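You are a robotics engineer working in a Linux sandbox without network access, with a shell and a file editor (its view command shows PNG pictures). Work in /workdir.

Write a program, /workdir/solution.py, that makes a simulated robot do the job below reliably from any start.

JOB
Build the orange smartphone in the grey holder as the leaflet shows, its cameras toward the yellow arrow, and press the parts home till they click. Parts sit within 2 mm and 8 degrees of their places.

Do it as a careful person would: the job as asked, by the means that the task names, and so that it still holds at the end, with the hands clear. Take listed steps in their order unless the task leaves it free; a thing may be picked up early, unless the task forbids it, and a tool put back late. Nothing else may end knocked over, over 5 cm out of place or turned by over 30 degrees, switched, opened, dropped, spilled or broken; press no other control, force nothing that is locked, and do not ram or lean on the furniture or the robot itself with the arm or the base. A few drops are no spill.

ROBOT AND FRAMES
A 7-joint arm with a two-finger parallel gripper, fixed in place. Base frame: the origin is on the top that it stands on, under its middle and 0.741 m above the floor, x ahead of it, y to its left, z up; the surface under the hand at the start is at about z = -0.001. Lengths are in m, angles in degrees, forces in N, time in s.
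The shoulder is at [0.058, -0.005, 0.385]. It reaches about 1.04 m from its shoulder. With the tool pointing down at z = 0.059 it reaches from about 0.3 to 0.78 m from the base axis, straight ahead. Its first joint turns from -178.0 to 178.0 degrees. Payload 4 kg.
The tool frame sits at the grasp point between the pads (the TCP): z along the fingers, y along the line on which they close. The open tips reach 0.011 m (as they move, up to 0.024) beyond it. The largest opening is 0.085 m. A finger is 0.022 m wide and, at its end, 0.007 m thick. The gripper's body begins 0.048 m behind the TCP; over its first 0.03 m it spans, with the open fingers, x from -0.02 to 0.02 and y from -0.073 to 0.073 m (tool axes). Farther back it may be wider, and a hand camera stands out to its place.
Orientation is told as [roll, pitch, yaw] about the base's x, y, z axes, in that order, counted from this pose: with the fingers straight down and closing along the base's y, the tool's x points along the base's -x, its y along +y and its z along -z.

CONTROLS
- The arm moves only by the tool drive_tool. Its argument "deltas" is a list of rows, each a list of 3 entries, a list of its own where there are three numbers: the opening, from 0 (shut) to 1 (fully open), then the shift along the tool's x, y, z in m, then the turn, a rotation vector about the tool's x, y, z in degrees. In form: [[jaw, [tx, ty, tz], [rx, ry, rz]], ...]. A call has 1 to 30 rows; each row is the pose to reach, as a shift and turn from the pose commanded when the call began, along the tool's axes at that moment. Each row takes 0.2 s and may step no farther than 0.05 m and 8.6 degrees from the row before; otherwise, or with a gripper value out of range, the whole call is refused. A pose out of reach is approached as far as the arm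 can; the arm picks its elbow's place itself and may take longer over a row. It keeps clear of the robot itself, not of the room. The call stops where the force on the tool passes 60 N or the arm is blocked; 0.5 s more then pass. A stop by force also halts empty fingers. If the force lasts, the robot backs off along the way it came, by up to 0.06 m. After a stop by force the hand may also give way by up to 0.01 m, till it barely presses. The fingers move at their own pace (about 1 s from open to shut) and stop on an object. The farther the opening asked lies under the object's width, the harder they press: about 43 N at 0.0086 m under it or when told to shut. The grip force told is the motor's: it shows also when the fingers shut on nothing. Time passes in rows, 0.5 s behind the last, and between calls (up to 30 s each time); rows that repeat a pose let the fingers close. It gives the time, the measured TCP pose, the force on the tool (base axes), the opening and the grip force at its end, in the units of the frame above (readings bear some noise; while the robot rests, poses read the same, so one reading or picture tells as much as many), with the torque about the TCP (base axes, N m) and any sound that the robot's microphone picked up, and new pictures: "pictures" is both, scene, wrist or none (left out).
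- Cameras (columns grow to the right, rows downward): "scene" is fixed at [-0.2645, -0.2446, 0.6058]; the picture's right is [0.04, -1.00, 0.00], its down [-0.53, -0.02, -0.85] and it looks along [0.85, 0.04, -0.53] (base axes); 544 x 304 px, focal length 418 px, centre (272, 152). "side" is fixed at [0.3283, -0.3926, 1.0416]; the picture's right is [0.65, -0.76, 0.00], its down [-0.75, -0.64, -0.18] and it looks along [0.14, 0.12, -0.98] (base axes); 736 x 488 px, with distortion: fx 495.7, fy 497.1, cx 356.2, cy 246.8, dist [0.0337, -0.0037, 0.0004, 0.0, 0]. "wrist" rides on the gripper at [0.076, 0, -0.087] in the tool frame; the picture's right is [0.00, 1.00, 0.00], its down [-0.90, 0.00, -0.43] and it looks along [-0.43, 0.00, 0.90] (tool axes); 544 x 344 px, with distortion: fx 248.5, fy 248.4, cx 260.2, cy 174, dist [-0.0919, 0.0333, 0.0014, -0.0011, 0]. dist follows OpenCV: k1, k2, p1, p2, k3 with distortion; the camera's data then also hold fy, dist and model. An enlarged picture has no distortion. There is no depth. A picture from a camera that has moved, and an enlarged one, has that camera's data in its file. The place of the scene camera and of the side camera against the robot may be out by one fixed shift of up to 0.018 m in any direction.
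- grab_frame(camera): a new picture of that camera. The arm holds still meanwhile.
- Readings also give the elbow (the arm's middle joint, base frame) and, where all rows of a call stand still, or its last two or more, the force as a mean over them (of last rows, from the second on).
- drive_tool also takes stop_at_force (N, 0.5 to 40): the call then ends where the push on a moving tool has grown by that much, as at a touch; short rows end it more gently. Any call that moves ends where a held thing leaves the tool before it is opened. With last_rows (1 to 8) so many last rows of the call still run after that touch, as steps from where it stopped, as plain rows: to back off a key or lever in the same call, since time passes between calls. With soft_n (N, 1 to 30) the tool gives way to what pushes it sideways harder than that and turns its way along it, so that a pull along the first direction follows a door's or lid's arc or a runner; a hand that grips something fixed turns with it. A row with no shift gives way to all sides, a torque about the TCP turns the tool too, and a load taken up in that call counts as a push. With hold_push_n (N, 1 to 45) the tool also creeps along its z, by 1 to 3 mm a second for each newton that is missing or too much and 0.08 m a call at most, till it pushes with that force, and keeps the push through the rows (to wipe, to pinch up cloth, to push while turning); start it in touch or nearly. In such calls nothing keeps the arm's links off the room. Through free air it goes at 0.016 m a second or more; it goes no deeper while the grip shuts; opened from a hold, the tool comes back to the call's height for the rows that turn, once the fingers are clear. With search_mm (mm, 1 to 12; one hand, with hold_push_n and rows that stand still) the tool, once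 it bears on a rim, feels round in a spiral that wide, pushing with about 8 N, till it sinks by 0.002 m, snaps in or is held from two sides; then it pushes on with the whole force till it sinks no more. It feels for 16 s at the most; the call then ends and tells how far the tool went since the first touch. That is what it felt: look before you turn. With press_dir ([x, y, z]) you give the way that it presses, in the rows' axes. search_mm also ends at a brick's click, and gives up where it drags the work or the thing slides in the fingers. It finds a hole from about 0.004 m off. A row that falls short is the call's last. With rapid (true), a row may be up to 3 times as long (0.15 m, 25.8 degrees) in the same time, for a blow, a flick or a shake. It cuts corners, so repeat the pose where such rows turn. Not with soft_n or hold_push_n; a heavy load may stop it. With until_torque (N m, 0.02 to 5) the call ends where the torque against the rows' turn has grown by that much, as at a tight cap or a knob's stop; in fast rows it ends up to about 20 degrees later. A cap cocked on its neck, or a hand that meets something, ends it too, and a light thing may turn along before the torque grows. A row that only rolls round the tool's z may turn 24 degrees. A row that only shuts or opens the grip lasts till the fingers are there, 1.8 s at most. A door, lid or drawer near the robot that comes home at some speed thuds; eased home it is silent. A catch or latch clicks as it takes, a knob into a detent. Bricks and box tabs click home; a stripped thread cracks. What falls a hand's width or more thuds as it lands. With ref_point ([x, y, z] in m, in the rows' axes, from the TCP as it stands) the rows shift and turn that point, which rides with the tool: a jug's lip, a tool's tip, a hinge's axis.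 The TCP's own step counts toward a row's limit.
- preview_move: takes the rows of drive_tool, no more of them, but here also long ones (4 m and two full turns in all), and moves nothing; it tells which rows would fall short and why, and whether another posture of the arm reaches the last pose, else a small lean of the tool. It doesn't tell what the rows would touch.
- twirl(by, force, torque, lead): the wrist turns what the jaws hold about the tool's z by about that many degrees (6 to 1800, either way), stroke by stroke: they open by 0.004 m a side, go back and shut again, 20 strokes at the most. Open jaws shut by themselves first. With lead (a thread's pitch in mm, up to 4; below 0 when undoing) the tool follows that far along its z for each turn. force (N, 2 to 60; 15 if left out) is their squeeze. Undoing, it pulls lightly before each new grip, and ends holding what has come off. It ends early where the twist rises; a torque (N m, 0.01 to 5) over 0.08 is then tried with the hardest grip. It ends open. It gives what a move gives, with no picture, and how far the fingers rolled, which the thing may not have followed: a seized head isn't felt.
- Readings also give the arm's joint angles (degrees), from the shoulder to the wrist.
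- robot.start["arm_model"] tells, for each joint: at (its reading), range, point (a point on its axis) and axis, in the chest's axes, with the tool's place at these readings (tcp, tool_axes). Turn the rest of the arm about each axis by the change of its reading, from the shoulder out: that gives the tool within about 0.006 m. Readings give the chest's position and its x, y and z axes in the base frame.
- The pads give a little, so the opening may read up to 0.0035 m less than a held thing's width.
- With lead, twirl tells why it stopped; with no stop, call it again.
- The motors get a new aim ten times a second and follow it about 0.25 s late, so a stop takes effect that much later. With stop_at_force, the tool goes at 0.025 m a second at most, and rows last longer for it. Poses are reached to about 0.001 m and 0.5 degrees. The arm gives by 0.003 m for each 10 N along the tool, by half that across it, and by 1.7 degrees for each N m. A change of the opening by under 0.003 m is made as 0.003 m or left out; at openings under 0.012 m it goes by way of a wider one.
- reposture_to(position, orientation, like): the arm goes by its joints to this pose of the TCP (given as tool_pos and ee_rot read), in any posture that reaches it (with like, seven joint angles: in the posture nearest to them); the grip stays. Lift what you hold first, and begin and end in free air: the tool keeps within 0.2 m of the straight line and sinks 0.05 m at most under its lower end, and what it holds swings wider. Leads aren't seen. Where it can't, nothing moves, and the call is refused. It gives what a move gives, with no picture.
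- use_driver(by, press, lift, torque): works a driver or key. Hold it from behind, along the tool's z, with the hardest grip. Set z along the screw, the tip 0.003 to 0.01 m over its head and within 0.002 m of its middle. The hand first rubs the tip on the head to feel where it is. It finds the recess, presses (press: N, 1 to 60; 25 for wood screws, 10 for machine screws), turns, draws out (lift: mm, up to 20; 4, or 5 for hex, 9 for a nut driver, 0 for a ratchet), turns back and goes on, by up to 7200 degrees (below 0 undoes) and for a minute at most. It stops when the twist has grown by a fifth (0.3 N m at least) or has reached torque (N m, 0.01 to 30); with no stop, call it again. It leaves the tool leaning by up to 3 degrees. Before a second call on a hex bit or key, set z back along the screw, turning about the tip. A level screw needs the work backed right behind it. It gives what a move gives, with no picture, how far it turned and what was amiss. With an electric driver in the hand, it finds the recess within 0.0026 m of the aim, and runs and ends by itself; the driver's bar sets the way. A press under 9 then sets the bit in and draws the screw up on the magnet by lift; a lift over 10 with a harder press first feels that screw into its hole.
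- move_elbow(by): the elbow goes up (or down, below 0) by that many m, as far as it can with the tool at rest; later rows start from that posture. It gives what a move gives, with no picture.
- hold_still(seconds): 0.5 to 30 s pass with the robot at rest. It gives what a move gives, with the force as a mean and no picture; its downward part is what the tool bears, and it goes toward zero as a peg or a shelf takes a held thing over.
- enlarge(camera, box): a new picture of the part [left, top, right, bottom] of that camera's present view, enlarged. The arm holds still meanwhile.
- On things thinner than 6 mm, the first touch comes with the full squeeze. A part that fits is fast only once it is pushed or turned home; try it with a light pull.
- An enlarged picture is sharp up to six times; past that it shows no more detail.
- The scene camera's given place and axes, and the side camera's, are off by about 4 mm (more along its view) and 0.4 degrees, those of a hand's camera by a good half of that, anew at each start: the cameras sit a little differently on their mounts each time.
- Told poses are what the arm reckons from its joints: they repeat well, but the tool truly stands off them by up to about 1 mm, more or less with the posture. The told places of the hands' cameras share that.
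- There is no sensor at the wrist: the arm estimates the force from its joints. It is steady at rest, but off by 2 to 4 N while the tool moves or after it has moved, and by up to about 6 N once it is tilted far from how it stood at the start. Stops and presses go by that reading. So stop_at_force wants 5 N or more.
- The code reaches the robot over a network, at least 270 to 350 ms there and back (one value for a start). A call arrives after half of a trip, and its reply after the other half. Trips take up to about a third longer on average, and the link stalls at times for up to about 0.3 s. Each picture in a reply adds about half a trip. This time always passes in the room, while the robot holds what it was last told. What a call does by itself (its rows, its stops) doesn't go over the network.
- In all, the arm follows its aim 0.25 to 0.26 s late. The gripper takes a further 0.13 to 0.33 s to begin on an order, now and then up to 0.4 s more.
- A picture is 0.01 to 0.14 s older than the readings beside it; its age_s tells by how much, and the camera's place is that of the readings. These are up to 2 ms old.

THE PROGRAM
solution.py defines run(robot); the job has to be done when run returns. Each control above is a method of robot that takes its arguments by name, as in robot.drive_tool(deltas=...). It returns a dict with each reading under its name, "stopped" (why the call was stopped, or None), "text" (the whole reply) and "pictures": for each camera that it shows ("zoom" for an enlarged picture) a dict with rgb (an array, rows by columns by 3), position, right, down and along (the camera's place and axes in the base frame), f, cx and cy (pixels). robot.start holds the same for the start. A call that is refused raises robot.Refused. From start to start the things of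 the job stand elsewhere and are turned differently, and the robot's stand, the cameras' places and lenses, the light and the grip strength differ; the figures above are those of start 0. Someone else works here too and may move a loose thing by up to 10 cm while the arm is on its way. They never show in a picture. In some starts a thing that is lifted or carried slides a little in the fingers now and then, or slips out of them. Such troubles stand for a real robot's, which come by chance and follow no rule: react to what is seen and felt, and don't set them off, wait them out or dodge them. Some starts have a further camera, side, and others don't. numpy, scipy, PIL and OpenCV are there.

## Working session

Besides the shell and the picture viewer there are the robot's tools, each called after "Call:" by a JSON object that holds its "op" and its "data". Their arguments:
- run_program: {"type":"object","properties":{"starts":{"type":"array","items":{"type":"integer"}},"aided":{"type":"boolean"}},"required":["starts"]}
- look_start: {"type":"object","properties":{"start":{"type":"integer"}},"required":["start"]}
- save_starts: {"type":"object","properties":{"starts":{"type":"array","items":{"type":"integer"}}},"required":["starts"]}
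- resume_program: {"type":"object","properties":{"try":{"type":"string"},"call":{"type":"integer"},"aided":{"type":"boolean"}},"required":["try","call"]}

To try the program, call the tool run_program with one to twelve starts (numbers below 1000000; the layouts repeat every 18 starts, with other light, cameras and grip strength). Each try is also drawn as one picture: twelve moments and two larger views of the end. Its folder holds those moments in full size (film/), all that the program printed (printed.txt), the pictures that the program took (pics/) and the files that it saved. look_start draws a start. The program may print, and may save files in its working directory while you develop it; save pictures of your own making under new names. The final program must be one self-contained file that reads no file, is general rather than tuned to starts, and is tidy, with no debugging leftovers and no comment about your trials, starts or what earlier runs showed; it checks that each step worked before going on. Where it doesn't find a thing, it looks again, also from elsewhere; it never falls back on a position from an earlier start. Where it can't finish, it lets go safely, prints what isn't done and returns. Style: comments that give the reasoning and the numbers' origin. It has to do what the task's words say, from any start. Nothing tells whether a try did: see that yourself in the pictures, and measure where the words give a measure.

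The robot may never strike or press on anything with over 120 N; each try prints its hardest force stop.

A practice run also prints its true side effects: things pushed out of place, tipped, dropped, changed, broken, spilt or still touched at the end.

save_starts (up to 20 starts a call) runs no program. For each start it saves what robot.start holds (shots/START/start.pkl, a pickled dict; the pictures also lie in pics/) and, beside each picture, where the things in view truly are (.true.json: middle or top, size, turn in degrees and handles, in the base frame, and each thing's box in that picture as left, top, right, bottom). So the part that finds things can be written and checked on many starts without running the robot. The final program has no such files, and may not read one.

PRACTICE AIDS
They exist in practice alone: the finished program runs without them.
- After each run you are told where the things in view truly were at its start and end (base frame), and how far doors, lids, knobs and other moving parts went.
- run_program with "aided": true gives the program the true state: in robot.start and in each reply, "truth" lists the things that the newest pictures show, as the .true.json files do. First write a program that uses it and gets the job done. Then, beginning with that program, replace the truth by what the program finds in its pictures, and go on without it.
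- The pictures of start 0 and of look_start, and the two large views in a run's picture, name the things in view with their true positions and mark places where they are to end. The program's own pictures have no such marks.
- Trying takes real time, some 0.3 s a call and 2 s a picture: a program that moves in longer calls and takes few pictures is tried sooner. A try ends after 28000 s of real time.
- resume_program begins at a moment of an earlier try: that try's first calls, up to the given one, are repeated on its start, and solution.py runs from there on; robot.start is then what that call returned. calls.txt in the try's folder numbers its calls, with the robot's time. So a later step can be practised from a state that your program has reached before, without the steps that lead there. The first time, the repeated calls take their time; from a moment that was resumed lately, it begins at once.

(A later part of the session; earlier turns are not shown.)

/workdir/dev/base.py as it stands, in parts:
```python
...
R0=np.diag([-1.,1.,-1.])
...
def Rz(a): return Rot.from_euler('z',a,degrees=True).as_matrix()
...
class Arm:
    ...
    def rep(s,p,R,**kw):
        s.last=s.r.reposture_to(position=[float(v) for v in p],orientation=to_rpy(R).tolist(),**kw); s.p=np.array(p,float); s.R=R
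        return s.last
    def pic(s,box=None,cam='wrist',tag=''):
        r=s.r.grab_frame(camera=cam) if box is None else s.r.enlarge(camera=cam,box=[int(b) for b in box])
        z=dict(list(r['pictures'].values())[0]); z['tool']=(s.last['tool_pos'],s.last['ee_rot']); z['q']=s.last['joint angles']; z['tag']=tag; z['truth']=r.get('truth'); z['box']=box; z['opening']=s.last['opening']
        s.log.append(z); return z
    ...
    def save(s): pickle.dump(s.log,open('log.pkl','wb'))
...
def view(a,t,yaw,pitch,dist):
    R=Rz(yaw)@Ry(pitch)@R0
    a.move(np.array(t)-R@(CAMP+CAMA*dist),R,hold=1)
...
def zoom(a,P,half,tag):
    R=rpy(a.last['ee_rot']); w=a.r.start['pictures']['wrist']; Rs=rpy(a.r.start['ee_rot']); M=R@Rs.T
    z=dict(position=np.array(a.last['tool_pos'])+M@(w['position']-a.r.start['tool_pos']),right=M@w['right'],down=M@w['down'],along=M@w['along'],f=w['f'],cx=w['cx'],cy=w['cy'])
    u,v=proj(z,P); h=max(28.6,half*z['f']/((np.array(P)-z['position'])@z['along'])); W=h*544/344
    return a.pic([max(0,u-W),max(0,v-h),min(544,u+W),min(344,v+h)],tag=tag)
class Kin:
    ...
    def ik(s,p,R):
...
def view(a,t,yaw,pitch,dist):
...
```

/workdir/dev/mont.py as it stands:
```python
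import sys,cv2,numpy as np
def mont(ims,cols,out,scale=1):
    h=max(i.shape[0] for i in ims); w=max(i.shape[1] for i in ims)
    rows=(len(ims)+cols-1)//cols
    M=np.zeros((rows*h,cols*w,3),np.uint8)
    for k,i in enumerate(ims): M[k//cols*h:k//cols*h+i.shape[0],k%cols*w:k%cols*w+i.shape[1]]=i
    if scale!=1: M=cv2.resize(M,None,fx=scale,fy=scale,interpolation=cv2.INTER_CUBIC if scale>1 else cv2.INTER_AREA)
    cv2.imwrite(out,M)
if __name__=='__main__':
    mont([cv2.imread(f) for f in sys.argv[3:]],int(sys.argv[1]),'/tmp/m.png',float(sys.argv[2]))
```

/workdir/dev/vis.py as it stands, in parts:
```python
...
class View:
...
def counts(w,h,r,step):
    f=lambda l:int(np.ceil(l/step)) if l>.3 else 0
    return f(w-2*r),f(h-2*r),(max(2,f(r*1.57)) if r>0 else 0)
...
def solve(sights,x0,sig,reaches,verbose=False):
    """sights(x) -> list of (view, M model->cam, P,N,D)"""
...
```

View /tmp/m.png

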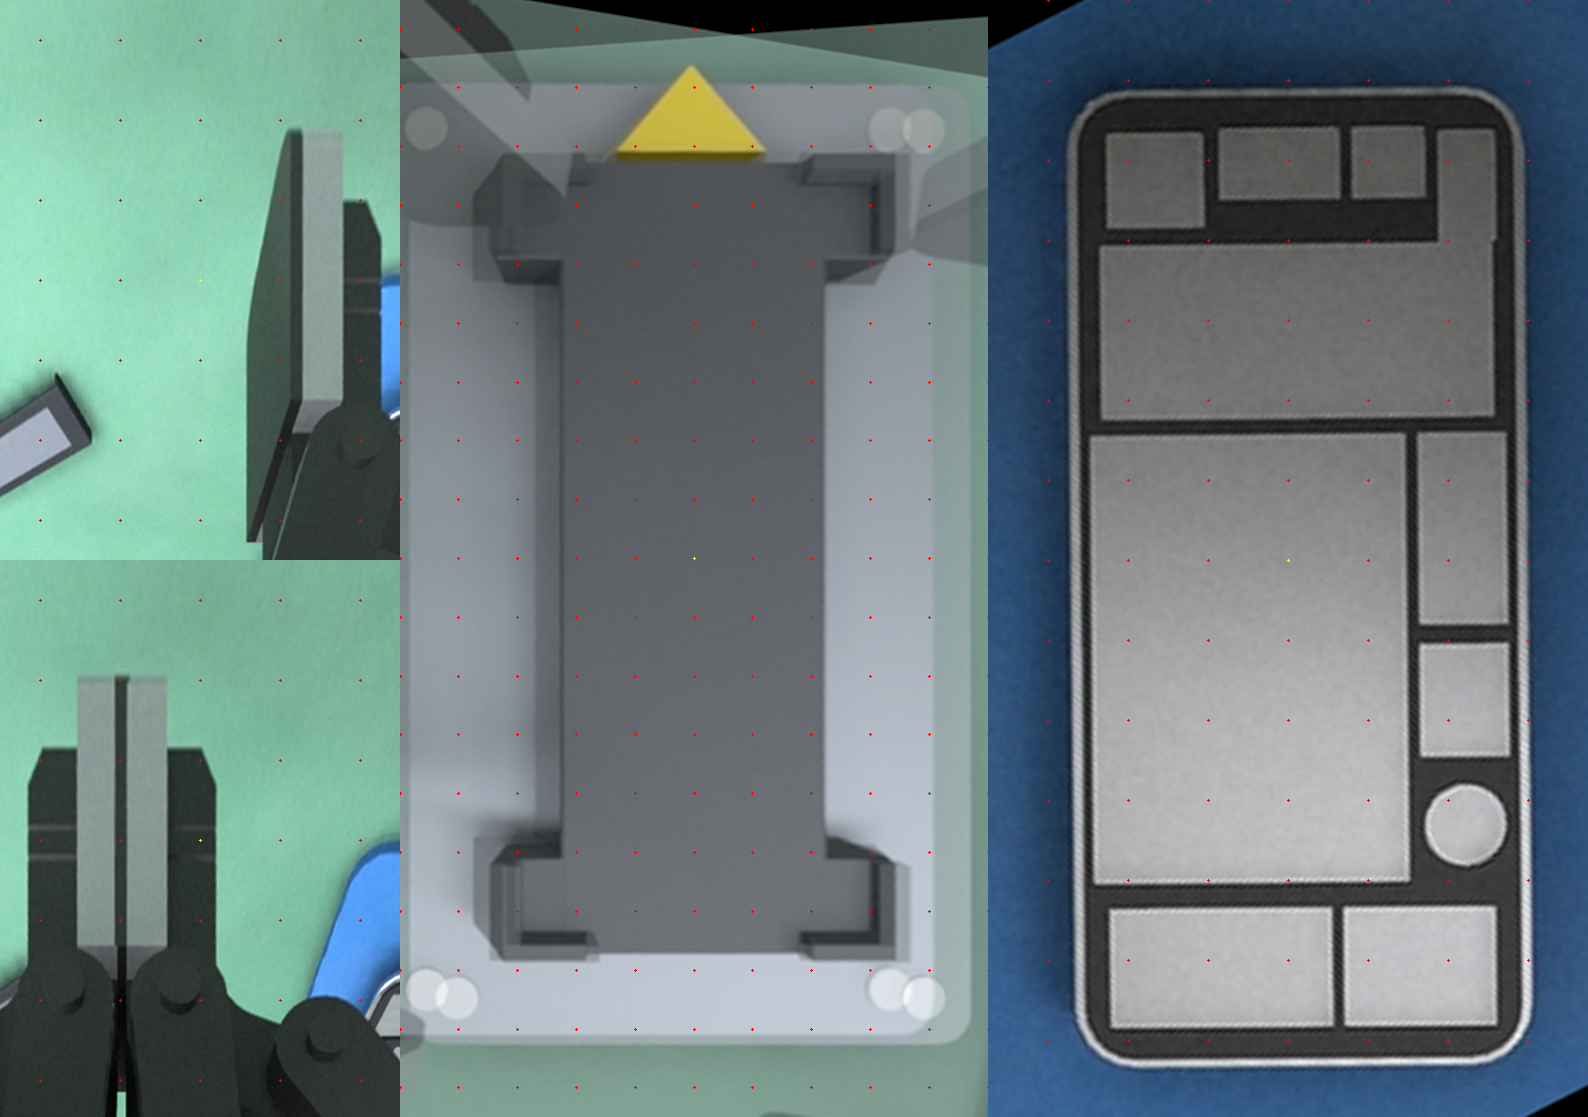

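```bash
cd /workdir; cat > /tmp/a.py <<'E'
import json,numpy as np,glob
S={}
for i in [int(f.split('/')[1]) for f in glob.glob('shots/*')]:
    T={}
    for f in glob.glob(f'shots/{i}/pics/*.true.json'):
        for t in json.load(open(f))['things']: T[t['name']]=t
    for n,t in T.items():
        teal=n in('phone loudspeaker','small phone battery','narrow antenna bracket','camera glass','teal parts mat')
        o=T['small phone battery' if teal else 'small phone frame']; a=np.radians(o['yaw']); d=np.array(t['centre'])-o['centre']
        S.setdefault(n,[]).append([d[0]*np.cos(a)+d[1]*np.sin(a),-d[0]*np.sin(a)+d[1]*np.cos(a),(t['foot_top_z'][1]-t['foot_top_z'][0]) if t['tilt']==0 else np.nan,(t['foot_top_z'][0]-o['foot_top_z'][0]) if t['tilt']==0 else np.nan])
for n,v in S.items(): print(n,len(v),np.round(np.nanmean(v,0)*1000,2),np.round(np.nanstd(v,0)*1000,1)[:2])
E
python3 /tmp/a.py
cat > dev/e3.py <<'E'
def run(robot):
    a=Arm(robot)
    T={t['name']:t for t in robot.start['truth']}
    t=T['orange phone cover']; P=np.array(t['centre'])
    for y,pitch in ((74+180,15),(74+180,-15),(74+90,-5),(74+90,25)):
        if view(a,P,y,pitch,.19):
            zoom(a,P,.046,'cover'); zoom(a,P+Rz(74)@[-.018,.051,.003],.01,'coverz'); zoom(a,P+Rz(74)@[0,.026,.003],.01,'coverz')
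    R=Rz(200)@R0; p=np.array([.2,.38,.08])
    a.rep(p,R,like=a.k.ik(p,R).tolist())
    def raw(rows,tag,**k):
        b=a.last; r=a.last=robot.drive_tool(deltas=rows,**k)
        print(tag,'d',np.round(1000*R.T@(np.array(r['tool_pos'])-b['tool_pos']),1),'z',r['tool_pos'][2],r['ee_rot'],'F',r['contact_force'],r['ft_torque'],'o',r['opening'],r['gripper_force'],'dt %.1f'%(r['time']-b['time']),r['stopped']); return r
    Z=[0,0,0]
    for k in range(3): raw([[1,Z,Z]],'zero')
    for d in (.1,.1,.1,.3,.3,.3,-.3,-.3,1,1,-1,3,3,10):
        raw([[1,[d/1000,0,0],Z]],'x%g'%d)
    for d in (.3,.3,.3,1,1,3,3,10):
        raw([[1,[0,0,d/1000],Z]],'z%g'%d)
    for d in (3,3,-3,-3):
        raw([[1,[0,0,d/1000*k/15],Z] for k in range(1,16)],'slow z%g'%d)
    for j in (1,.75,.5,.25,.15,.1,0):
        raw([[j,Z,Z]],'jaw'); a.pic([140,150,380,302],tag='fingers')
    r=raw([[0,[0,0,.005*k],Z] for k in range(1,14)],'touch',stop_at_force=6); print(r['text'])
    raw([[0,Z,Z]]*2,'zero')
    for d in (1,1,1,1,2,2,-2,-2,-2,-2,-2,-2): raw([[0,[0,0,d/1000],Z]]*3,'z%g'%d)
    for j in (.15,.3,.5,.75,1,0):
        raw([[j,[0,0,-.016 if j==0 else -.003],Z]]*5,'up')
        raw([[j,[0,0,.001*k],Z] for k in range(1,20)],'touch',stop_at_force=6)
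    r=raw([[0,Z,Z]]*8,'hold',hold_push_n=20); print(r['text'])
    raw([[0,[0,0,-.03],Z]],'up')
    a.save(); print('\n'*3000)
E
cat dev/base.py dev/e3.py > solution.py
```

```text
small phone frame 38 [0.   0.   3.76 0.  ] [0. 0.]
phone earpiece 38 [-30.11 180.04   3.45   0.  ] [0.9 0.4]
headphone jack 36 [-120.13  179.94    4.14    0.  ] [0.9 0.6]
sim reader 38 [-74.02  55.06   3.13   0.  ] [0.5 0.5]
memory card reader 38 [-120.05   54.88    3.13    0.  ] [0.5 0.6]
phone loudspeaker 38 [-6.94 74.85  4.13  0.  ] [0.5 0.3]
rear camera 38 [ 15.87 180.15   5.     0.  ] [1.  0.3]
front camera 36 [-76.17 180.08   4.     0.  ] [0.9 0.5]
small main board 38 [ -2.14 119.98   2.63   0.  ] [0.7 0.3]
large shield 38 [-72.15 119.84   2.76   0.  ] [0.7 0.6]
small shield 38 [-122.15  120.03    2.76    0.  ] [0.6 0.8]
charging port board 38 [-111.98  -50.11    4.13    0.  ] [0.4 0.7]
small phone battery 38 [0.   0.   4.63 0.  ] [0. 0.]
wide board bracket 38 [252.27  77.56   4.76 -10.76] [133.6 139. ]
narrow antenna bracket 38 [ 14.85 224.89   4.13  -3.  ] [1.  0.4]
orange phone cover 8 [462.52 125.83   7.88 -11.  ] [31.7 94.6]
vibration motor 30 [-74.04   0.11   3.47   0.  ] [0.4 0.6]
camera glass 2 [-10.25 129.78   2.5    0.  ] [0.5 0.4]
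teal parts mat 1 [ 14.74  99.76  11.   -11.  ] [0. 0.]
fingerprint sensor 1 [296.75  31.74   3.     0.  ] [0. 0.]
```

Call:
{"op": "run_program", "data": {"starts": [3], "aided": true}}

```text
start 3: the program ran to its end; ended at 141 s after 83 calls; force stops 0; side effects: none; picture: runs/007_start3/film.png
truly, at the start (base frame, m): small phone frame middle [0.315, 0.206, 0.004], turned -117.0 degrees; phone earpiece middle [0.489, 0.153, 0.004], turned -117.0 degrees; headphone jack middle [0.529, 0.233, 0.005], turned -117.0 degrees; sim reader middle [0.397, 0.248, 0.004], turned -117.0 degrees; memory card reader middle [0.418, 0.289, 0.004], turned -117.0 degrees; phone loudspeaker middle [0.309, -0.073, 0.005], turned -123.0 degrees; rear camera middle [0.469, 0.111, 0.005], turned -117.0 degrees; front camera middle [0.51, 0.194, 0.005], turned -117.0 degrees; small main board middle [0.423, 0.154, 0.004], turned -117.0 degrees; large shield middle [0.454, 0.217, 0.004], turned -117.0 degrees; small shield middle [0.477, 0.262, 0.004], turned -117.0 degrees; charging port board middle [0.32, 0.329, 0.005], turned -117.0 degrees; small phone battery middle [0.242, -0.038, 0.005], turned -123.0 degrees; wide board bracket middle [0.491, -0.055, -0.006], turned -138.0 degrees; narrow antenna bracket middle [0.422, -0.174, 0.002], turned -123.0 degrees; orange phone cover middle [0.222, -0.208, -0.005], turned 74.0 degrees
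truly, at the end (base frame, m): small phone frame middle [0.315, 0.206, 0.004], turned -117.0 degrees; phone earpiece middle [0.489, 0.153, 0.004], turned -117.0 degrees; headphone jack middle [0.529, 0.233, 0.005], turned -117.0 degrees; sim reader middle [0.397, 0.248, 0.004], turned -117.0 degrees; memory card reader middle [0.418, 0.289, 0.004], turned -117.0 degrees; phone loudspeaker middle [0.309, -0.073, 0.005], turned -123.0 degrees; rear camera middle [0.469, 0.111, 0.005], turned -117.0 degrees; small main board middle [0.423, 0.154, 0.004], turned -117.0 degrees; large shield middle [0.454, 0.217, 0.004], turned -117.0 degrees; small shield middle [0.477, 0.262, 0.004], turned -117.0 degrees; charging port board middle [0.32, 0.329, 0.005], turned -117.0 degrees; small phone battery middle [0.242, -0.038, 0.005], turned -123.0 degrees; wide board bracket middle [0.491, -0.055, -0.006], turned -138.0 degrees; narrow antenna bracket middle [0.422, -0.174, 0.002], turned -123.0 degrees; orange phone cover middle [0.222, -0.208, -0.005], turned 74.0 degrees; camera glass middle [0.356, -0.101, 0.004], turned -123.0 degrees
```

```bash
cd /workdir; grep . runs/007_start3/printed.txt | grep -v -E "^(chest|elbow|joint|ee_rot|opening|gripper_f|time|ft_t|\[)" | tr -s ' ' | sed 's/, /,/g; s/ None//'; python3 - <<'E'
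import pickle,sys
sys.path.insert(0,'dev')
from mont import mont
L=pickle.load(open('runs/007_start3/log.pkl','rb'))
mont([z['rgb'][...,::-1] for z in L if 'cover' in z['tag']],3,'/tmp/m.png')
E
```

```text
noik 254 -15
noik 164 25
zero d [0.2 0.2 0. ] z 0.0797 [0.2,0.0,-160.3] F [0.3,1.5,-1.1] [-0.15,-0.08,-0.03] o 0.0852 0.1 dt 1.0
zero d [0. 0. 0.] z 0.0797 [0.1,0.0,-160.3] F [0.3,1.4,-1.1] [-0.14,-0.08,-0.03] o 0.0852 0.0 dt 1.0
zero d [0. 0. 0.] z 0.0797 [0.2,0.0,-160.3] F [0.2,1.5,-1.1] [-0.16,-0.08,-0.02] o 0.0852 0.0 dt 1.0
x0.1 d [0. 0. 0.] z 0.0797 [0.2,0.0,-160.3] F [0.2,1.5,-1.1] [-0.15,-0.09,-0.02] o 0.0852 0.0 dt 1.0
x0.1 d [0. 0. 0.] z 0.0797 [0.2,0.0,-160.3] F [0.3,1.4,-1.0] [-0.14,-0.08,-0.02] o 0.0852 0.0 dt 1.0
x0.1 d [0. 0. 0.] z 0.0797 [0.1,0.0,-160.3] F [0.1,1.4,-1.1] [-0.14,-0.1,-0.02] o 0.0852 0.0 dt 1.0
x0.3 d [0. 0. 0.] z 0.0797 [0.2,0.0,-160.3] F [0.2,1.5,-1.0] [-0.14,-0.09,-0.03] o 0.0852 0.1 dt 1.0
x0.3 d [0. 0. 0.] z 0.0797 [0.2,0.0,-160.3] F [0.3,1.4,-1.0] [-0.13,-0.09,-0.03] o 0.0852 0.1 dt 1.0
x0.3 d [ 0.8 0.6 -0.1] z 0.0798 [0.1,0.0,-160.3] F [-0.2,1.9,-1.2] [-0.22,-0.12,0.01] o 0.0852 0.0 dt 1.0
x-0.3 d [-0.1 -0. 0.1] z 0.0797 [0.2,0.0,-160.3] F [-0.2,1.9,-1.2] [-0.21,-0.12,0.01] o 0.0852 0.1 dt 1.0
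x-0.3 d [-0.9 -0.5 0. ] z 0.0797 [0.2,0.0,-160.3] F [0.7,2.9,-0.3] [-0.34,0.02,0.05] o 0.0852 0.2 dt 1.0
x1 d [ 1.6 -0.2 0. ] z 0.0797 [0.1,0.0,-160.3] F [0.2,0.8,-0.4] [-0.04,-0.04,0.02] o 0.0852 0.1 dt 1.0
x1 d [0.6 0.9 0.1] z 0.0796 [0.1,0.0,-160.3] F [0.1,0.4,0.3] [0.0,-0.04,0.04] o 0.0852 0.1 dt 1.0
x-1 d [-0.7 -0.7 0. ] z 0.0796 [0.2,0.0,-160.3] F [-0.2,-0.5,0.9] [0.13,-0.06,0.02] o 0.0852 0.1 dt 1.0
x3 d [2.8 0.4 0.1] z 0.0795 [0.1,0.0,-160.3] F [-0.7,0.7,1.1] [-0.11,-0.18,0.04] o 0.0852 0.0 dt 1.0
x3 d [ 3. -0.6 -0.1] z 0.0796 [0.1,0.0,-160.3] F [0.1,0.8,0.6] [-0.14,0.01,0.1] o 0.0852 0.0 dt 1.0
x10 d [9.9 1.1 0.1] z 0.0795 [0.2,-0.1,-160.3] F [0.1,-0.6,-0.8] [0.02,-0.02,0.15] o 0.0852 0.1 dt 1.0
z0.3 d [ 0.2 -0.2 -0.1] z 0.0796 [0.1,0.0,-160.3] F [0.1,-0.5,-0.8] [0.01,-0.01,0.14] o 0.0852 0.0 dt 1.0
z0.3 d [0. 0. 0.] z 0.0796 [0.1,0.0,-160.3] F [0.0,-0.6,-0.8] [0.02,-0.02,0.15] o 0.0852 0.2 dt 1.0
z0.3 d [0. 0. 0.] z 0.0796 [0.1,0.0,-160.3] F [0.1,-0.6,-0.8] [0.02,-0.02,0.15] o 0.0852 0.0 dt 1.0
z1 d [ 0.1 -0.6 1.2] z 0.0784 [0.1,0.0,-160.3] F [0.4,-0.1,-0.7] [0.01,0.02,0.12] o 0.0852 0.0 dt 1.0
z1 d [0.2 0.3 1.4] z 0.077 [0.1,0.0,-160.3] F [-0.6,-1.1,-0.2] [0.13,-0.17,0.14] o 0.0852 0.1 dt 1.1
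z3 d [-0.1 -0. 2.9] z 0.0741 [0.1,0.0,-160.3] F [2.3,-1.0,-0.4] [0.15,0.31,0.2] o 0.0852 0.0 dt 1.0
z3 d [-0.1 -0. 3.2] z 0.0709 [0.2,0.0,-160.3] F [-0.4,0.6,0.4] [-0.1,-0.08,0.21] o 0.0852 0.0 dt 1.0
z10 d [-0. 0.1 9.3] z 0.0616 [0.1,0.0,-160.3] F [1.3,0.2,-0.6] [-0.03,0.17,0.14] o 0.0852 0.1 dt 1.0
slow z3 d [-0.1 0.3 3.1] z 0.0585 [0.1,0.0,-160.3] F [1.8,0.7,-0.5] [-0.06,0.28,0.2] o 0.0852 0.1 dt 3.8
slow z3 d [ 0.1 -0.3 3.1] z 0.0554 [0.1,0.0,-160.3] F [0.8,-1.3,-0.1] [0.3,0.07,0.2] o 0.0852 0.0 dt 3.7
slow z-3 d [-0.1 0.1 -3.1] z 0.0585 [0.1,0.0,-160.3] F [1.0,0.3,-0.4] [0.05,0.09,0.11] o 0.0852 0.2 dt 3.9
slow z-3 d [ 0.1 -0.1 -2.9] z 0.0614 [0.1,0.0,-160.3] F [1.5,0.5,0.1] [-0.05,0.16,0.08] o 0.0852 0.2 dt 3.8
jaw d [-0. 0.1 0.1] z 0.0613 [0.1,0.0,-160.3] F [1.6,0.4,0.2] [-0.05,0.17,0.08] o 0.0852 0.0 dt 1.0
jaw d [ 0. -0.1 0. ] z 0.0613 [0.1,0.0,-159.8] F [1.5,0.6,0.3] [-0.1,0.13,0.12] o 0.0644 0.1 dt 1.8
jaw d [0. 0. 0.] z 0.0613 [0.1,0.0,-159.8] F [1.5,0.6,0.3] [-0.1,0.14,0.12] o 0.0424 0.1 dt 1.9
jaw d [0. 0. 0.] z 0.0613 [0.1,0.0,-159.8] F [1.5,0.6,0.3] [-0.1,0.14,0.13] o 0.0212 0.0 dt 1.8
jaw d [0. 0. 0.] z 0.0613 [0.1,0.0,-159.8] F [1.5,0.6,0.4] [-0.1,0.13,0.13] o 0.0124 0.2 dt 1.7
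jaw d [0. 0. 0.] z 0.0613 [0.1,0.0,-159.8] F [1.5,0.7,0.3] [-0.12,0.14,0.13] o 0.0084 0.0 dt 2.0
jaw d [0. 0. 0.] z 0.0613 [0.1,0.0,-159.8] F [1.4,0.7,0.3] [-0.1,0.12,0.13] o 0.0 35.6 dt 1.8
touch d [ 0.1 -0.1 45.9] z 0.0154 [0.1,0.0,-159.8] F [-0.4,1.6,1.2] [-0.13,0.03,0.13] o 0.0 35.7 dt 3.5 stopped in row 11: the force on the tool changed by as much as was asked; the commanded pose now lies on the row's line,as far along as the tool got
tool_pos: [0.2169,0.3859,0.0154]
contact_force: [-0.4,1.6,1.2]
stopped in row 11: the force on the tool changed by as much as was asked; the commanded pose now lies on the row's line,as far along as the tool got
zero d [0. 0. 0.] z 0.0154 [0.1,0.0,-159.8] F [-0.3,1.7,0.8] [-0.11,0.03,0.13] o 0.0 35.9 dt 1.2
z1 d [0. 0. 0.] z 0.0154 [0.1,0.0,-159.8] F [-0.4,1.2,3.1] [-0.14,0.06,0.14] o 0.0 35.2 dt 1.4
z1 d [0. 0. 0.] z 0.0154 [0.1,0.0,-159.8] F [-0.6,0.7,5.5] [-0.17,0.08,0.12] o 0.0 35.7 dt 1.4
z1 d [0. 0. 0.] z 0.0154 [0.1,0.0,-159.8] F [-0.7,0.1,7.7] [-0.16,0.09,0.13] o 0.0 35.3 dt 1.4
z1 d [0. 0. 0.1] z 0.0153 [0.1,0.0,-159.8] F [-0.9,-0.4,9.9] [-0.19,0.09,0.14] o 0.0 35.5 dt 1.4
z2 d [0. 0. 0.] z 0.0153 [0.1,0.0,-159.8] F [-1.3,-1.4,14.5] [-0.21,0.1,0.14] o 0.0 35.2 dt 1.4
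z2 d [0. 0. 0.] z 0.0153 [0.1,0.0,-159.8] F [-1.8,-2.4,19.1] [-0.24,0.09,0.14] o 0.0 35.1 dt 1.4
z-2 d [0. 0. 0.] z 0.0153 [0.1,0.0,-159.8] F [-1.3,-1.4,14.6] [-0.22,0.1,0.13] o 0.0 35.3 dt 1.4
z-2 d [0. 0. 0.] z 0.0153 [0.1,0.0,-159.8] F [-0.9,-0.4,10.1] [-0.18,0.09,0.13] o 0.0 35.4 dt 1.4
z-2 d [ 0. 0. -0.1] z 0.0154 [0.1,0.0,-159.8] F [-0.5,0.7,5.5] [-0.17,0.07,0.14] o 0.0 35.4 dt 1.4
z-2 d [0. 0. 0.] z 0.0154 [0.1,0.0,-159.8] F [-0.3,1.7,0.8] [-0.14,0.04,0.13] o 0.0 35.0 dt 1.4
z-2 d [ 0.1 -0.2 -1.8] z 0.0172 [0.1,0.0,-159.8] F [0.5,1.2,0.0] [-0.06,0.13,0.08] o 0.0 35.7 dt 1.4
z-2 d [ 0.3 0. -2.2] z 0.0194 [0.1,0.0,-159.8] F [0.0,1.3,-1.4] [-0.09,0.04,0.11] o 0.0 35.6 dt 1.4
up d [-0.8 0.4 -3.2] z 0.0226 [0.2,0.0,-159.8] F [0.6,1.2,0.2] [-0.08,0.14,0.08] o 0.0128 0.1 dt 1.8
touch d [ 0.3 -0.1 6.7] z 0.0159 [0.1,0.0,-159.8] F [0.2,-0.1,2.0] [0.04,0.14,0.16] o 0.0128 0.0 dt 2.8 stopped in row 10: the force on the tool changed by as much as was asked; the commanded pose now lies on the row's line,as far along as the tool got
up d [-0.1 -0.1 -3.1] z 0.019 [0.1,0.0,-159.8] F [1.0,0.6,0.6] [-0.01,0.21,0.08] o 0.026 0.1 dt 1.8
touch d [ 0.3 -0.2 3.8] z 0.0152 [0.1,0.0,-159.8] F [1.4,1.0,1.4] [-0.09,0.23,0.19] o 0.026 0.0 dt 2.4 stopped in row 8: the force on the tool changed by as much as was asked; the commanded pose now lies on the row's line,as far along as the tool got
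up d [-0.5 0.1 -2.8] z 0.018 [0.1,0.0,-159.8] F [-0.2,0.2,1.9] [0.02,0.01,0.12] o 0.0428 0.1 dt 1.8
touch d [-0.1 0.3 4.4] z 0.0136 [0.1,0.0,-159.8] F [0.3,-1.3,1.1] [0.22,-0.01,0.12] o 0.0428 0.0 dt 2.6 stopped in row 9: the force on the tool changed by as much as was asked; the commanded pose now lies on the row's line,as far along as the tool got
up d [ 0.1 -0.2 -2.2] z 0.0158 [0.1,0.0,-159.7] F [1.2,0.3,-0.4] [-0.04,0.06,0.05] o 0.064 0.1 dt 1.8
touch d [ 0.2 -0.2 6.4] z 0.0094 [0.1,0.0,-159.7] F [0.5,0.6,1.3] [-0.14,-0.07,0.1] o 0.064 0.0 dt 2.9 stopped in row 11: the force on the tool changed by as much as was asked; the commanded pose now lies on the row's line,as far along as the tool got
up d [-0.1 0.2 -2.5] z 0.0119 [0.1,0.0,-159.7] F [-0.2,1.1,0.5] [-0.23,-0.14,-0.02] o 0.0848 0.1 dt 1.8
touch d [-0.4 -0.5 9.6] z 0.0023 [0.1,-0.1,-159.7] F [1.0,0.4,0.8] [-0.02,0.18,0.11] o 0.0848 1.2 dt 3.7 stopped in row 14: the force on the tool changed by as much as was asked; the commanded pose now lies on the row's line,as far along as the tool got
up d [ 0.2 0.4 -15.6] z 0.0179 [0.0,0.0,-160.0] F [-1.0,1.5,0.2] [-0.14,-0.15,0.03] o 0.0 25.1 dt 1.8
touch d [ 0.6 -0.5 2.5] z 0.0154 [0.0,0.0,-160.0] F [-0.4,0.4,0.7] [0.03,-0.1,0.06] o 0.0 34.9 dt 2.3 stopped in row 7: the force on the tool changed by as much as was asked; the commanded pose now lies on the row's line,as far along as the tool got
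hold d [0. 0. 0.1] z 0.0153 [0.0,0.0,-160.0] F [-2.1,-4.3,21.0] [-0.09,-0.06,0.06] o 0.0 35.5 dt 2.4
tool_pos: [0.2168,0.3865,0.0153]
contact_force: [-2.1,-4.3,21.0]
mean force: [-1.77,-3.46,18.73]
up d [ -0.5 0.1 -21.4] z 0.0367 [0.0,0.0,-160.0] F [0.2,-0.1,0.0] [0.15,0.08,0.06] o 0.0 35.0 dt 1.1
```

View /tmp/m.png

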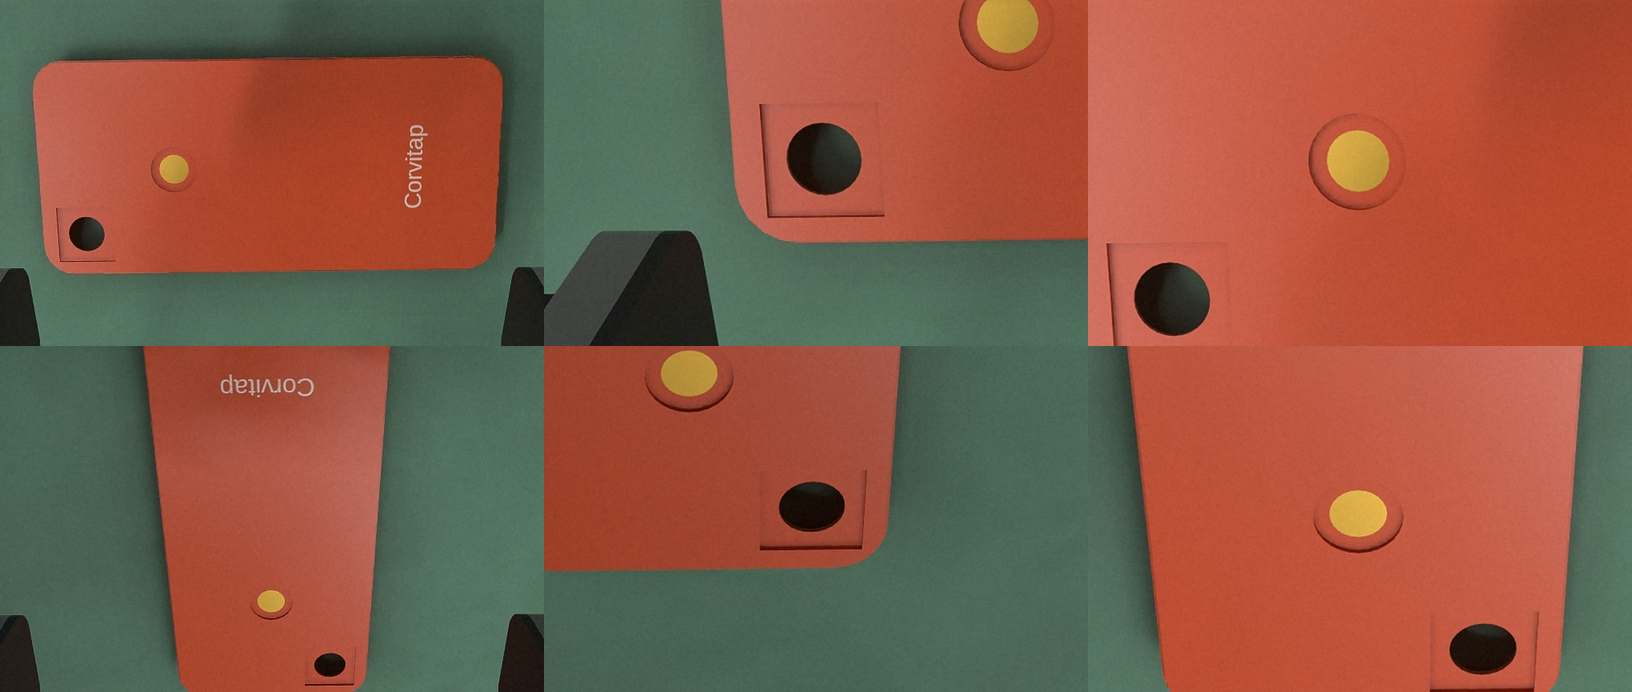

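```bash
cd /workdir
mkdir -p src; cat > src/1_geometry.py <<'E'
"""Builds the orange smartphone in its holder, in the leaflet's order.

Lengths are in mm and angles in degrees; poses are 4 x 4 matrices in the base frame.
"""
import itertools
from dataclasses import dataclass

import cv2
import numpy as np
from scipy.spatial.transform import Rotation


class Trouble(Exception):
    """A step did not work out."""


# ------------------------------------------------------------------ geometry

DOWN = np.diag([-1.0, 1.0, -1.0, 1.0])  # the tool's axes at roll = pitch = yaw = 0
inv = np.linalg.inv
norm = np.linalg.norm


def pose(place=(0, 0, 0), turn=(0, 0, 0)):
    T = np.eye(4)
    T[:3, :3] = cv2.Rodrigues(np.radians(np.asarray(turn, float)))[0]
    T[:3, 3] = place
    return T


def level(x=0.0, y=0.0, z=0.0, yaw=0.0):
    return pose((x, y, z), (0, 0, yaw))


def carry(T, points):
    return np.asarray(points) @ T[:3, :3].T + T[:3, 3]


def turn_of(T):
    return Rotation.from_matrix(T[:3, :3]).as_rotvec(degrees=True)


def yaw_of(T):
    return np.degrees(np.arctan2(-T[0, 1], T[1, 1]))


def tilt_of(T):
    return np.degrees(np.arccos(min(1.0, abs(T[2, 2]))))


def wrap(angle, period=360.0):
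    return (angle + period / 2) % period - period / 2


def apart(A, B):
    """Distance between two poses as seen from above."""
    return norm(A[:2, 3] - B[:2, 3])


E
cat > src/2_kit.py <<'E'
# ------------------------------------------------------------------- the kit
# Sizes, patterns and colours are measured on enlarged pictures of the kit. A model's
# origin is the middle of its underside; +y is the end that goes toward the arrow.

STEEL, WHITE, BLACK, SLATE = (150, 150, 148), (185, 185, 180), (45, 45, 48), (100, 103, 112)
GOLD, COPPER, RED, ORANGE = (175, 138, 48), (170, 98, 52), (165, 45, 42), (195, 72, 42)
GREEN, BLUE, LENS = (45, 108, 62), (40, 62, 120), (45, 55, 105)


@dataclass
class Face:
    """A level rounded rectangle of one colour.

    Where a wall has the colour of the face above it, the edge that shows is the wall's
    foot. `near` and `far` give that height for the sides toward and away from the camera.
    """
    colour: tuple
    w: float
    h: float
    z: float
    r: float = 0.0
    x: float = 0.0
    y: float = 0.0
    near: float = None
    far: float = None

    def depth(self, points):
        """How far points lie inside the outline (negative outside)."""
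        d = abs(points[..., :2] - (self.x, self.y)) - (self.w / 2 - self.r, self.h / 2 - self.r)
        return self.r - norm(np.maximum(d, 0), axis=-1) - np.minimum(d.max(-1), 0)

    def outline(self, step):
        """Rows of x, y, outward normal, near height and far height along the outline."""
        a, b, rows = self.w / 2 - self.r, self.h / 2 - self.r, []

        def spread(half):
            n = int(np.ceil(2 * half / step)) if half > 0.45 else 0
            return ((np.arange(n) + 0.5) * 2 / max(n, 1) - 1) * half

        for s in (1, -1):
            rows += [(u, s * self.h / 2, 0, s) for u in spread(a)]
            rows += [(s * self.w / 2, u, s, 0) for u in spread(b)]
        if self.r > 1.2 or not rows:
            n = 4 * int(np.ceil(2 * self.r / step))
            for t in (np.arange(n) + 0.5) * 2 * np.pi / n:
                c, s = np.cos(t), np.sin(t)
                rows.append((np.sign(c) * a + self.r * c, np.sign(s) * b + self.r * s, c, s))
        heights = [self.z if z is None else z for z in (self.near, self.far)]
        return np.array([(x + self.x, y + self.y, nx, ny, *heights) for x, y, nx, ny in rows])


def disc(colour, d, z, **more):
    return Face(colour, d, d, z, d / 2, **more)


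def grid(colour, w, h, z, xs, ys, **more):
    return [Face(colour, w, h, z, x=x, y=y, **more) for x in xs for y in ys]


class Model:
    """How a thing looks from above: faces painted one over the other."""

    def __init__(self, name, height, folds, faces):
        self.name, self.faces, self.height = name, faces, height
        self.folds = folds  # it looks the same after 1/folds of a turn; 0 if it is round
        self.size = np.array([2 * max(abs(f.x) + f.w / 2 for f in faces),
                              2 * max(abs(f.y) + f.h / 2 for f in faces)])
        self.colours = np.array([f.colour for f in faces] + [(0, 0, 0)], float)
        edges = np.vstack([f.outline(np.sqrt(self.size.prod()) / 30 + 0.4) for f in faces])
        inner, outer = (self.face_at(edges[:, :2] + s * edges[:, 2:4]) for s in (-0.1, 0.1))
        step = self.colours[outer] - self.colours[inner]
        keep = (outer < 0) | step.any(1)
        # The colour step across an edge is known, except at the rim, where anything may lie behind.
        step = np.where(outer[:, None] < 0, 0, step / np.maximum(norm(step, axis=1), 1)[:, None])
        self.edges, self.steps = edges[keep], step[keep]

    def face_at(self, points):
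        index = np.full(points.shape[:-1], -1)
        for k, face in enumerate(self.faces):
            index[face.depth(points) > 0] = k
        return index

    def corners(self, margin=0.0):
        x, y = self.size / 2 + margin
        return np.array(list(itertools.product((-x, x), (-y, y), (0, self.height))))

    def box(self, T, margin=0.0):
        corners = self.corners(margin)
        return T, corners[0], corners[-1]


FLOOR, RIM = 2.4, 3.8  # heights of the frame's pocket floors and of the walls between them

JACK = Model("headphone jack", 4.2, 2, [
    Face(GREEN, 7, 14, 4.2, 0.8), *grid(GOLD, 1.5, 2.2, 4.2, (-2, 2), (-4, 0, 4))])
EARPIECE = Model("earpiece", 3.4, 2, [Face(STEEL, 15, 9, 3.4, 0.8), Face(BLACK, 12, 6, 3.4, 1.5)])
FRONT_CAMERA = Model("front camera", 4.0, 4, [
    Face(GOLD, 9, 9, 4, 0.8), disc(BLACK, 6.4, 4), disc(LENS, 1.4, 4)])
REAR_CAMERA = Model("rear camera", 5.0, 4, [
    Face(STEEL, 12, 12, 5, 0.8), disc(BLACK, 9.4, 5), disc(LENS, 2, 5)])
MOTOR = Model("vibration motor", 3.4, 0, [disc(STEEL, 10, 3.4), disc(RED, 8, 3.4)])
CARD_READER = Model("memory card reader", 3.2, 2, [
    Face(STEEL, 11, 14, 3.2, 0.8), *grid(GOLD, 0.8, 8, 3.2, np.arange(-3.5, 4, 1.4), (0,))])
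SIM_READER = Model("sim reader", 3.2, 2, [
    Face(STEEL, 11, 24, 3.2, 0.8), *grid(BLACK, 2, 4, 3.2, (-2.4, 2.4), (-7, 0, 7))])
SPEAKER = Model("loudspeaker", 4.2, 2, [
    Face(BLACK, 19, 15, 4.2, 1.5, near=0), Face(SLATE, 14, 10, 4.2, 2)])
PORT_BOARD = Model("charging port board", 4.2, 1, [
    Face(GREEN, 28, 15, 1.6, 1), Face(STEEL, 8.8, 7, 4.2, 0.8, 2.5, -4),
    Face(BLACK, 8, 3.4, 2.6, 0, -8, 3.8, near=1.6)])
MAIN_BOARD = Model("main board", 2.6, 1, [
    Face(BLUE, 50, 22, 1.6, 1), Face(WHITE, 3.7, 13, 2.6, x=21.6),
    Face(GOLD, 14.4, 16.4, 1.6, 0.8, 11), Face(BLUE, 12.4, 14.4, 1.6, 0.5, 11),
    Face(GOLD, 24.4, 16.4, 1.6, 0.8, -10.5), Face(BLUE, 22.4, 14.4, 1.6, 0.5, -10.5),
    Face(BLACK, 8, 9, 2.4, x=11, near=1.6), Face(BLACK, 11, 11, 2.4, x=-13, near=1.6),
    Face(BLACK, 5, 7, 2.4, x=-3.5, y=2, near=1.6)])
SMALL_SHIELD = Model("small shield", 2.8, 2, [
    Face(COPPER, 14, 16, 2.8, 0.6), *grid(BLACK, 1, 1, 2.8, (-3.5, 3.5), (-4, 0, 4), r=0.5)])
LARGE_SHIELD = Model("large shield", 2.8, 2, [
    Face(STEEL, 24, 16, 2.8, 0.6), *grid(BLACK, 1, 1, 2.8, (-6, 6), (-4, 0, 4), r=0.5)])
BATTERY = Model("battery", 4.6, 1, [
    Face(BLACK, 40, 57, 4.6, 1.5, near=0), Face(WHITE, 38, 49, 4.6, 0.5, y=-3),
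    Face(COPPER, 38, 6, 4.6, y=25.2)])
WIDE_BRACKET = Model("wide bracket", 4.8, 2, [Face(BLACK, 53, 21, 4.8, near=3.6), Face(SLATE, 40, 14, 4.8)])
NARROW_BRACKET = Model("narrow bracket", 4.2, 2, [
    Face(WHITE, 53, 14, 4.2), *grid(GOLD, 40, 1.4, 4.2, (0,), (-3, 3))])
COVER = Model("orange cover", 7.8, 1, [
    Face(ORANGE, 59, 126, 7.8, 8, near=0), disc(GOLD, 8, 6.8, y=26),
    disc(BLACK, 10, 6.8, x=-18, y=51)])
SENSOR = Model("fingerprint sensor", 2.8, 0, [disc(STEEL, 12, 2.8), disc(WHITE, 10, 2.8)])
GLASS = Model("camera glass", 2.8, 4, [
    Face(STEEL, 15, 15, 2.8, 1.5), Face(BLACK, 13, 13, 2.8, 1), disc(LENS, 7, 2.8)])

# The middles of the frame's pockets, which are 0.3 mm wider all round than their parts.
POCKETS = {JACK: (22, 50), EARPIECE: (-2, 53), FRONT_CAMERA: (12, 53), REAR_CAMERA: (-18, 51),
           MOTOR: (21, -32), CARD_READER: (21, -16), SIM_READER: (21, 6), SPEAKER: (15, -50),
           PORT_BOARD: (-10.5, -50), MAIN_BOARD: (0, 31.5), BATTERY: (-6.5, -10.5)}
FRAME = Model("frame", RIM, 1, [
    Face(STEEL, 59, 126, FLOOR, 8), Face(BLACK, 56.4, 123.4, RIM, 6.7, near=FLOOR),
    *[Face(STEEL, *(part.size + 0.6), FLOOR, 0 if part.folds else 5.3, x, y, near=RIM)
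      for part, (x, y) in POCKETS.items()]])

# The holder's bed carries the frame. The arrow is drawn as a disc inside its triangle.
PLATE, BED = 10.0, 23.5
SCREW_HEADS = grid(WHITE, 7.6, 7.6, PLATE + 1, (-42.5, 42.5), (-79, 79), r=3.8)
HOLDER = Model("holder", BED, 1, [
    Face(SLATE, 101, 174, PLATE, 6), Face(BLACK, 45, 134, BED, near=PLATE),
    *grid(BLACK, 67, 16, BED + 3, (0,), (-59, 59), near=PLATE), *SCREW_HEADS, disc(GOLD, 13, BED, y=75)])


E
cat > /tmp/a.py <<'E'
import sys;sys.path.insert(0,'dev')
exec(open('src/1_geometry.py').read()+open('src/2_kit.py').read())
from vis import View,solve,measure,draw,tool_of,pickle
from mont import mont
import copy
np.set_printoptions(precision=2,suppress=True,linewidth=200)
L=pickle.load(open('runs/006_start7/log.pkl','rb')); V=[View(z) for z in L]
x=pickle.load(open('/tmp/cal7.pkl','rb')); C=pose(x[6:9],x[9:12])
for v in V: v.T=v.told@C
F=level(394.3,-125,3,-54); B=level(539,-380,3,-55.1)
S=[(EARPIECE,[25,26],F@level(-30,180)),(JACK,[27,28],F@level(-120,180)),(SIM_READER,[29,30],F@level(-74,55)),(CARD_READER,[31],F@level(-120,55)),(MOTOR,[32],F@level(-74,0)),(SPEAKER,[33,34],B@level(-7,75)),(REAR_CAMERA,[35,36],F@level(16,180)),(FRONT_CAMERA,[37,38],F@level(-76,180)),(MAIN_BOARD,[39,40],F@level(-2,120)),(LARGE_SHIELD,[41,42],F@level(-72,120)),(SMALL_SHIELD,[43,44],F@level(-122,120)),(PORT_BOARD,[45],F@level(-112,-50)),(BATTERY,[46,47],B),(WIDE_BRACKET,[48,49],level(453,-272,-8,-25)),(NARROW_BRACKET,[50,51],B@level(15,225,-3)),(SENSOR,[52,53],B@level(39,130)),(GLASS,[54,55],B@level(-10,130)),(FRAME,range(18,25),F)]
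from vis import outline,counts
ims=[]
for m,idx,T0 in S:
    nf=len(m.faces); cn=[counts(f.w,f.h,f.r,.7 if m is not FRAME else 2) for f in m.faces]
    def build(x):
        out=[]
        for k,f in enumerate(m.faces):
            d=x[4+6*k:10+6*k]; w,h=f.w+d[2],f.h+d[3]; r=f.r
            if f.r==f.w/2: h=w; r=w/2
            P,N=outline(f.x+d[0],f.y+d[1],w,h,r,f.z+d[4],cn[k]); out.append(np.c_[P,N,np.full(len(P),f.z+d[4] if f.near is None else f.near+d[5])])
        return np.vstack(out)
    x0=np.zeros(4+6*nf); E=build(x0)
    i,o=(m.face_at(E[:,:2]+s*E[:,3:5]) for s in(-.1,.1)); D=np.where(o[:,None]<0,0,m.colours[o]-m.colours[i])
    def sights(x):
        E=build(x); r=[]
        for j in idx:
            M=inv(V[j].T)@T0@level(*x[:4]); c=(inv(T0)@V[j].T)[:3,3]; P=E[:,:3].copy(); near=((c-E0[:,:3])*E[:,3:6]).sum(1)>0; P[near,2]=E[near,6]
            r.append((V[j],M,P,E[:,3:6],D))
        return r
    E0=E
    x0[:4]=solve(lambda y:sights(np.r_[y,x0[4:]]),x0[:4],[3,3,1,3],[16,10,5,3])[0]
    x,g,rms,sd=solve(sights,x0,[3,3,.1,3]+[1e-3,1e-3,.5,.5,1e-3,1]+[.3,.3,.5,.5,.5,.5]*(nf-1),[5,3,2])
    print(m.name,x[:4],'good %.2f rms %.2f'%(g,rms))
    for k,f in enumerate(m.faces):
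        d=x[4+6*k:10+6*k]
        if k<2 or k==nf-1 or m in(FRAME,MAIN_BOARD): print('    ',np.array([f.x,f.y,f.w,f.h,f.z])+d[:5],'' if f.near is None else round(f.near+d[5],2))
E
python3 /tmp/a.py | tr -s ' '
```

```text
earpiece [-0.66 -0.32 -0.81 0.33] good 0.71 rms 0.24
 [ 0. -0. 14.96 8.77 3.4 ] 
 [-0.19 0.09 11.89 5.91 3.78] 
headphone jack [-0.58 -0.87 0.02 0.27] good 0.68 rms 0.23
 [-0. -0. 7. 13.76 4.2 ] 
 [-1.99 -3.85 1.52 2.1 4.36] 
 [2. 4.11 1.53 2.12 4.37] 
sim reader [ 0.15 -0.7 0.06 0.23] good 0.62 rms 0.14
 [-0. -0. 11.01 23.49 3.2 ] 
 [-2.37 -6.98 2.03 4.02 3.21] 
 [2.4 6.98 2.01 4.01 3.21] 
memory card reader [-0.24 -0.98 0.09 0.35] good 1.00 rms 0.17
 [ 0. -0. 11. 14.01 3.2 ] 
 [-3.49 0.01 0.74 8.02 3.2 ] 
 [3.47 0.01 0.74 8.01 3.2 ] 
vibration motor [ 0.16 -0.57 -4.47 0. ] good 1.00 rms 0.18
 [-0. 0. 9.91 10. 3.4 ] 
 [ 0. -0. 8.08 8. 3.4 ] 
loudspeaker [ 0.07 -0.49 -0.45 0.09] good 0.80 rms 0.20
 [-0. -0. 18.99 14.94 4.2 ] 0.75
 [ 0.01 0. 13.99 10.03 4.46] 
rear camera [-0.72 -0.26 -0.84 0.2 ] good 0.70 rms 0.29
 [ 0. -0. 12.02 11.65 5. ] 
 [-0.22 0.01 9.36 9.4 5.48] 
 [-0.22 0.01 1.93 2. 5.56] 
front camera [-0.59 -0.78 -0.52 0.37] good 0.61 rms 0.25
 [-0. -0. 9.16 8.76 4. ] 
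 [0.05 0.13 6.37 6.4 4.34] 
 [0.05 0.03 1.29 1.4 4.5 ] 
main board [-0.46 -0.26 0.14 0.3 ] good 0.91 rms 0.15
 [ 0. 0. 50.15 22.15 1.6 ] 
 [21.55 0.01 3.75 13.15 2.63] 
 [10.98 -0.01 14.53 16.54 1.5 ] 
 [10.97 -0. 12.51 14.5 1.54] 
 [-10.48 -0.01 24.53 16.56 1.51] 
 [-10.48 -0.01 22.48 14.49 1.57] 
 [10.97 -0.02 7.99 8.97 1.52] 1.51
 [-12.97 -0.02 11. 11.02 1.53] 1.57
 [-3.5 1.98 5.02 7.01 1.54] 1.54
large shield [-0.39 -0.21 -0.68 0.31] good 0.73 rms 0.30
 [ 0. 0. 23.99 16.12 2.8 ] 
 [-6.16 -4.22 0.9 1. 3.32] 
 [5.8 3.76 0.9 1. 3.3 ] 
small shield [-0.47 -0.87 -0.49 0.32] good 0.72 rms 0.24
 [ 0. -0. 14.04 15.56 2.8 ] 
 [-3.72 -3.98 0.9 1. 3.36] 
 [3.24 3.98 0.9 1. 3.36] 
charging port board [ 0.51 -0.97 -1.72 0.33] good 0.92 rms 0.23
 [ 0. -0. 28.01 14.98 1.6 ] 
 [ 2.56 -3.77 8.06 6.74 4.14] 
 [-8.2 3.89 8.15 3.65 2.65] 1.6
battery [ 0.33 -1. 0.07 0.13] good 1.00 rms 0.18
 [-0. -0. 39.72 56.23 4.6 ] 0.8
 [ 0.02 -2.6 37.99 48.92 4.5 ] 
 [ 0.02 25.27 38.04 5.58 4.61] 
wide bracket [-0.4 -0.56 -0.68 -0.03] good 0.93 rms 0.19
 [ 0. -0. 53.19 20.81 4.8 ] 4.6
 [-0.07 0.12 39.96 14.11 4.84] 
narrow bracket [-0.09 -0.33 -0.58 0.1 ] good 0.98 rms 0.19
 [ 0. -0. 52.49 14.02 4.2 ] 
 [-0.02 -2.96 39.95 1.44 4.38] 
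 [-0.02 3.03 39.94 1.44 4.38] 
fingerprint sensor [ 1.07 -0.37 -0.92 -0. ] good 0.93 rms 0.28
 [ 0. -0. 11.93 12. 2.8 ] 
 [-0.01 0.07 9.94 10. 3.06] 
camera glass [ 0.05 -0.6 -0.36 0.15] good 0.80 rms 0.32
 [ 0. -0. 14.81 14.94 2.8 ] 
 [-0.06 0.1 12.89 12.85 3.02] 
 [-0.06 0.09 6.96 7. 3.06] 
frame [ 0.17 -0.28 -0.58 0.36] good 0.34 rms 0.24
 [ 0. 0. 59.44 125.65 2.4 ] 
 [ -0.18 -0.01 56.09 123.06 3.59] 2.41
 [21.91 49.82 7.5 14.94 2.47] 3.75
 [-2.04 53. 15.65 9.57 2.5 ] 3.81
 [11.94 53. 9.61 9.59 2.47] 3.85
 [-18.02 51. 12.6 12.61 2.44] 3.83
 [ 20.98 -32.04 10.48 10.6 2.48] 3.78
 [ 20.96 -16.04 11.6 14.58 2.45] 3.84
 [20.96 5.96 11.61 24.61 2.44] 3.83
 [ 14.97 -50.02 19.6 15.58 2.45] 3.85
 [-10.54 -50. 28.6 15.58 2.46] 3.86
 [-0.05 31.49 50.58 22.62 2.44] 3.83
 [ -6.54 -10.51 40.59 57.58 2.44] 3.85
```

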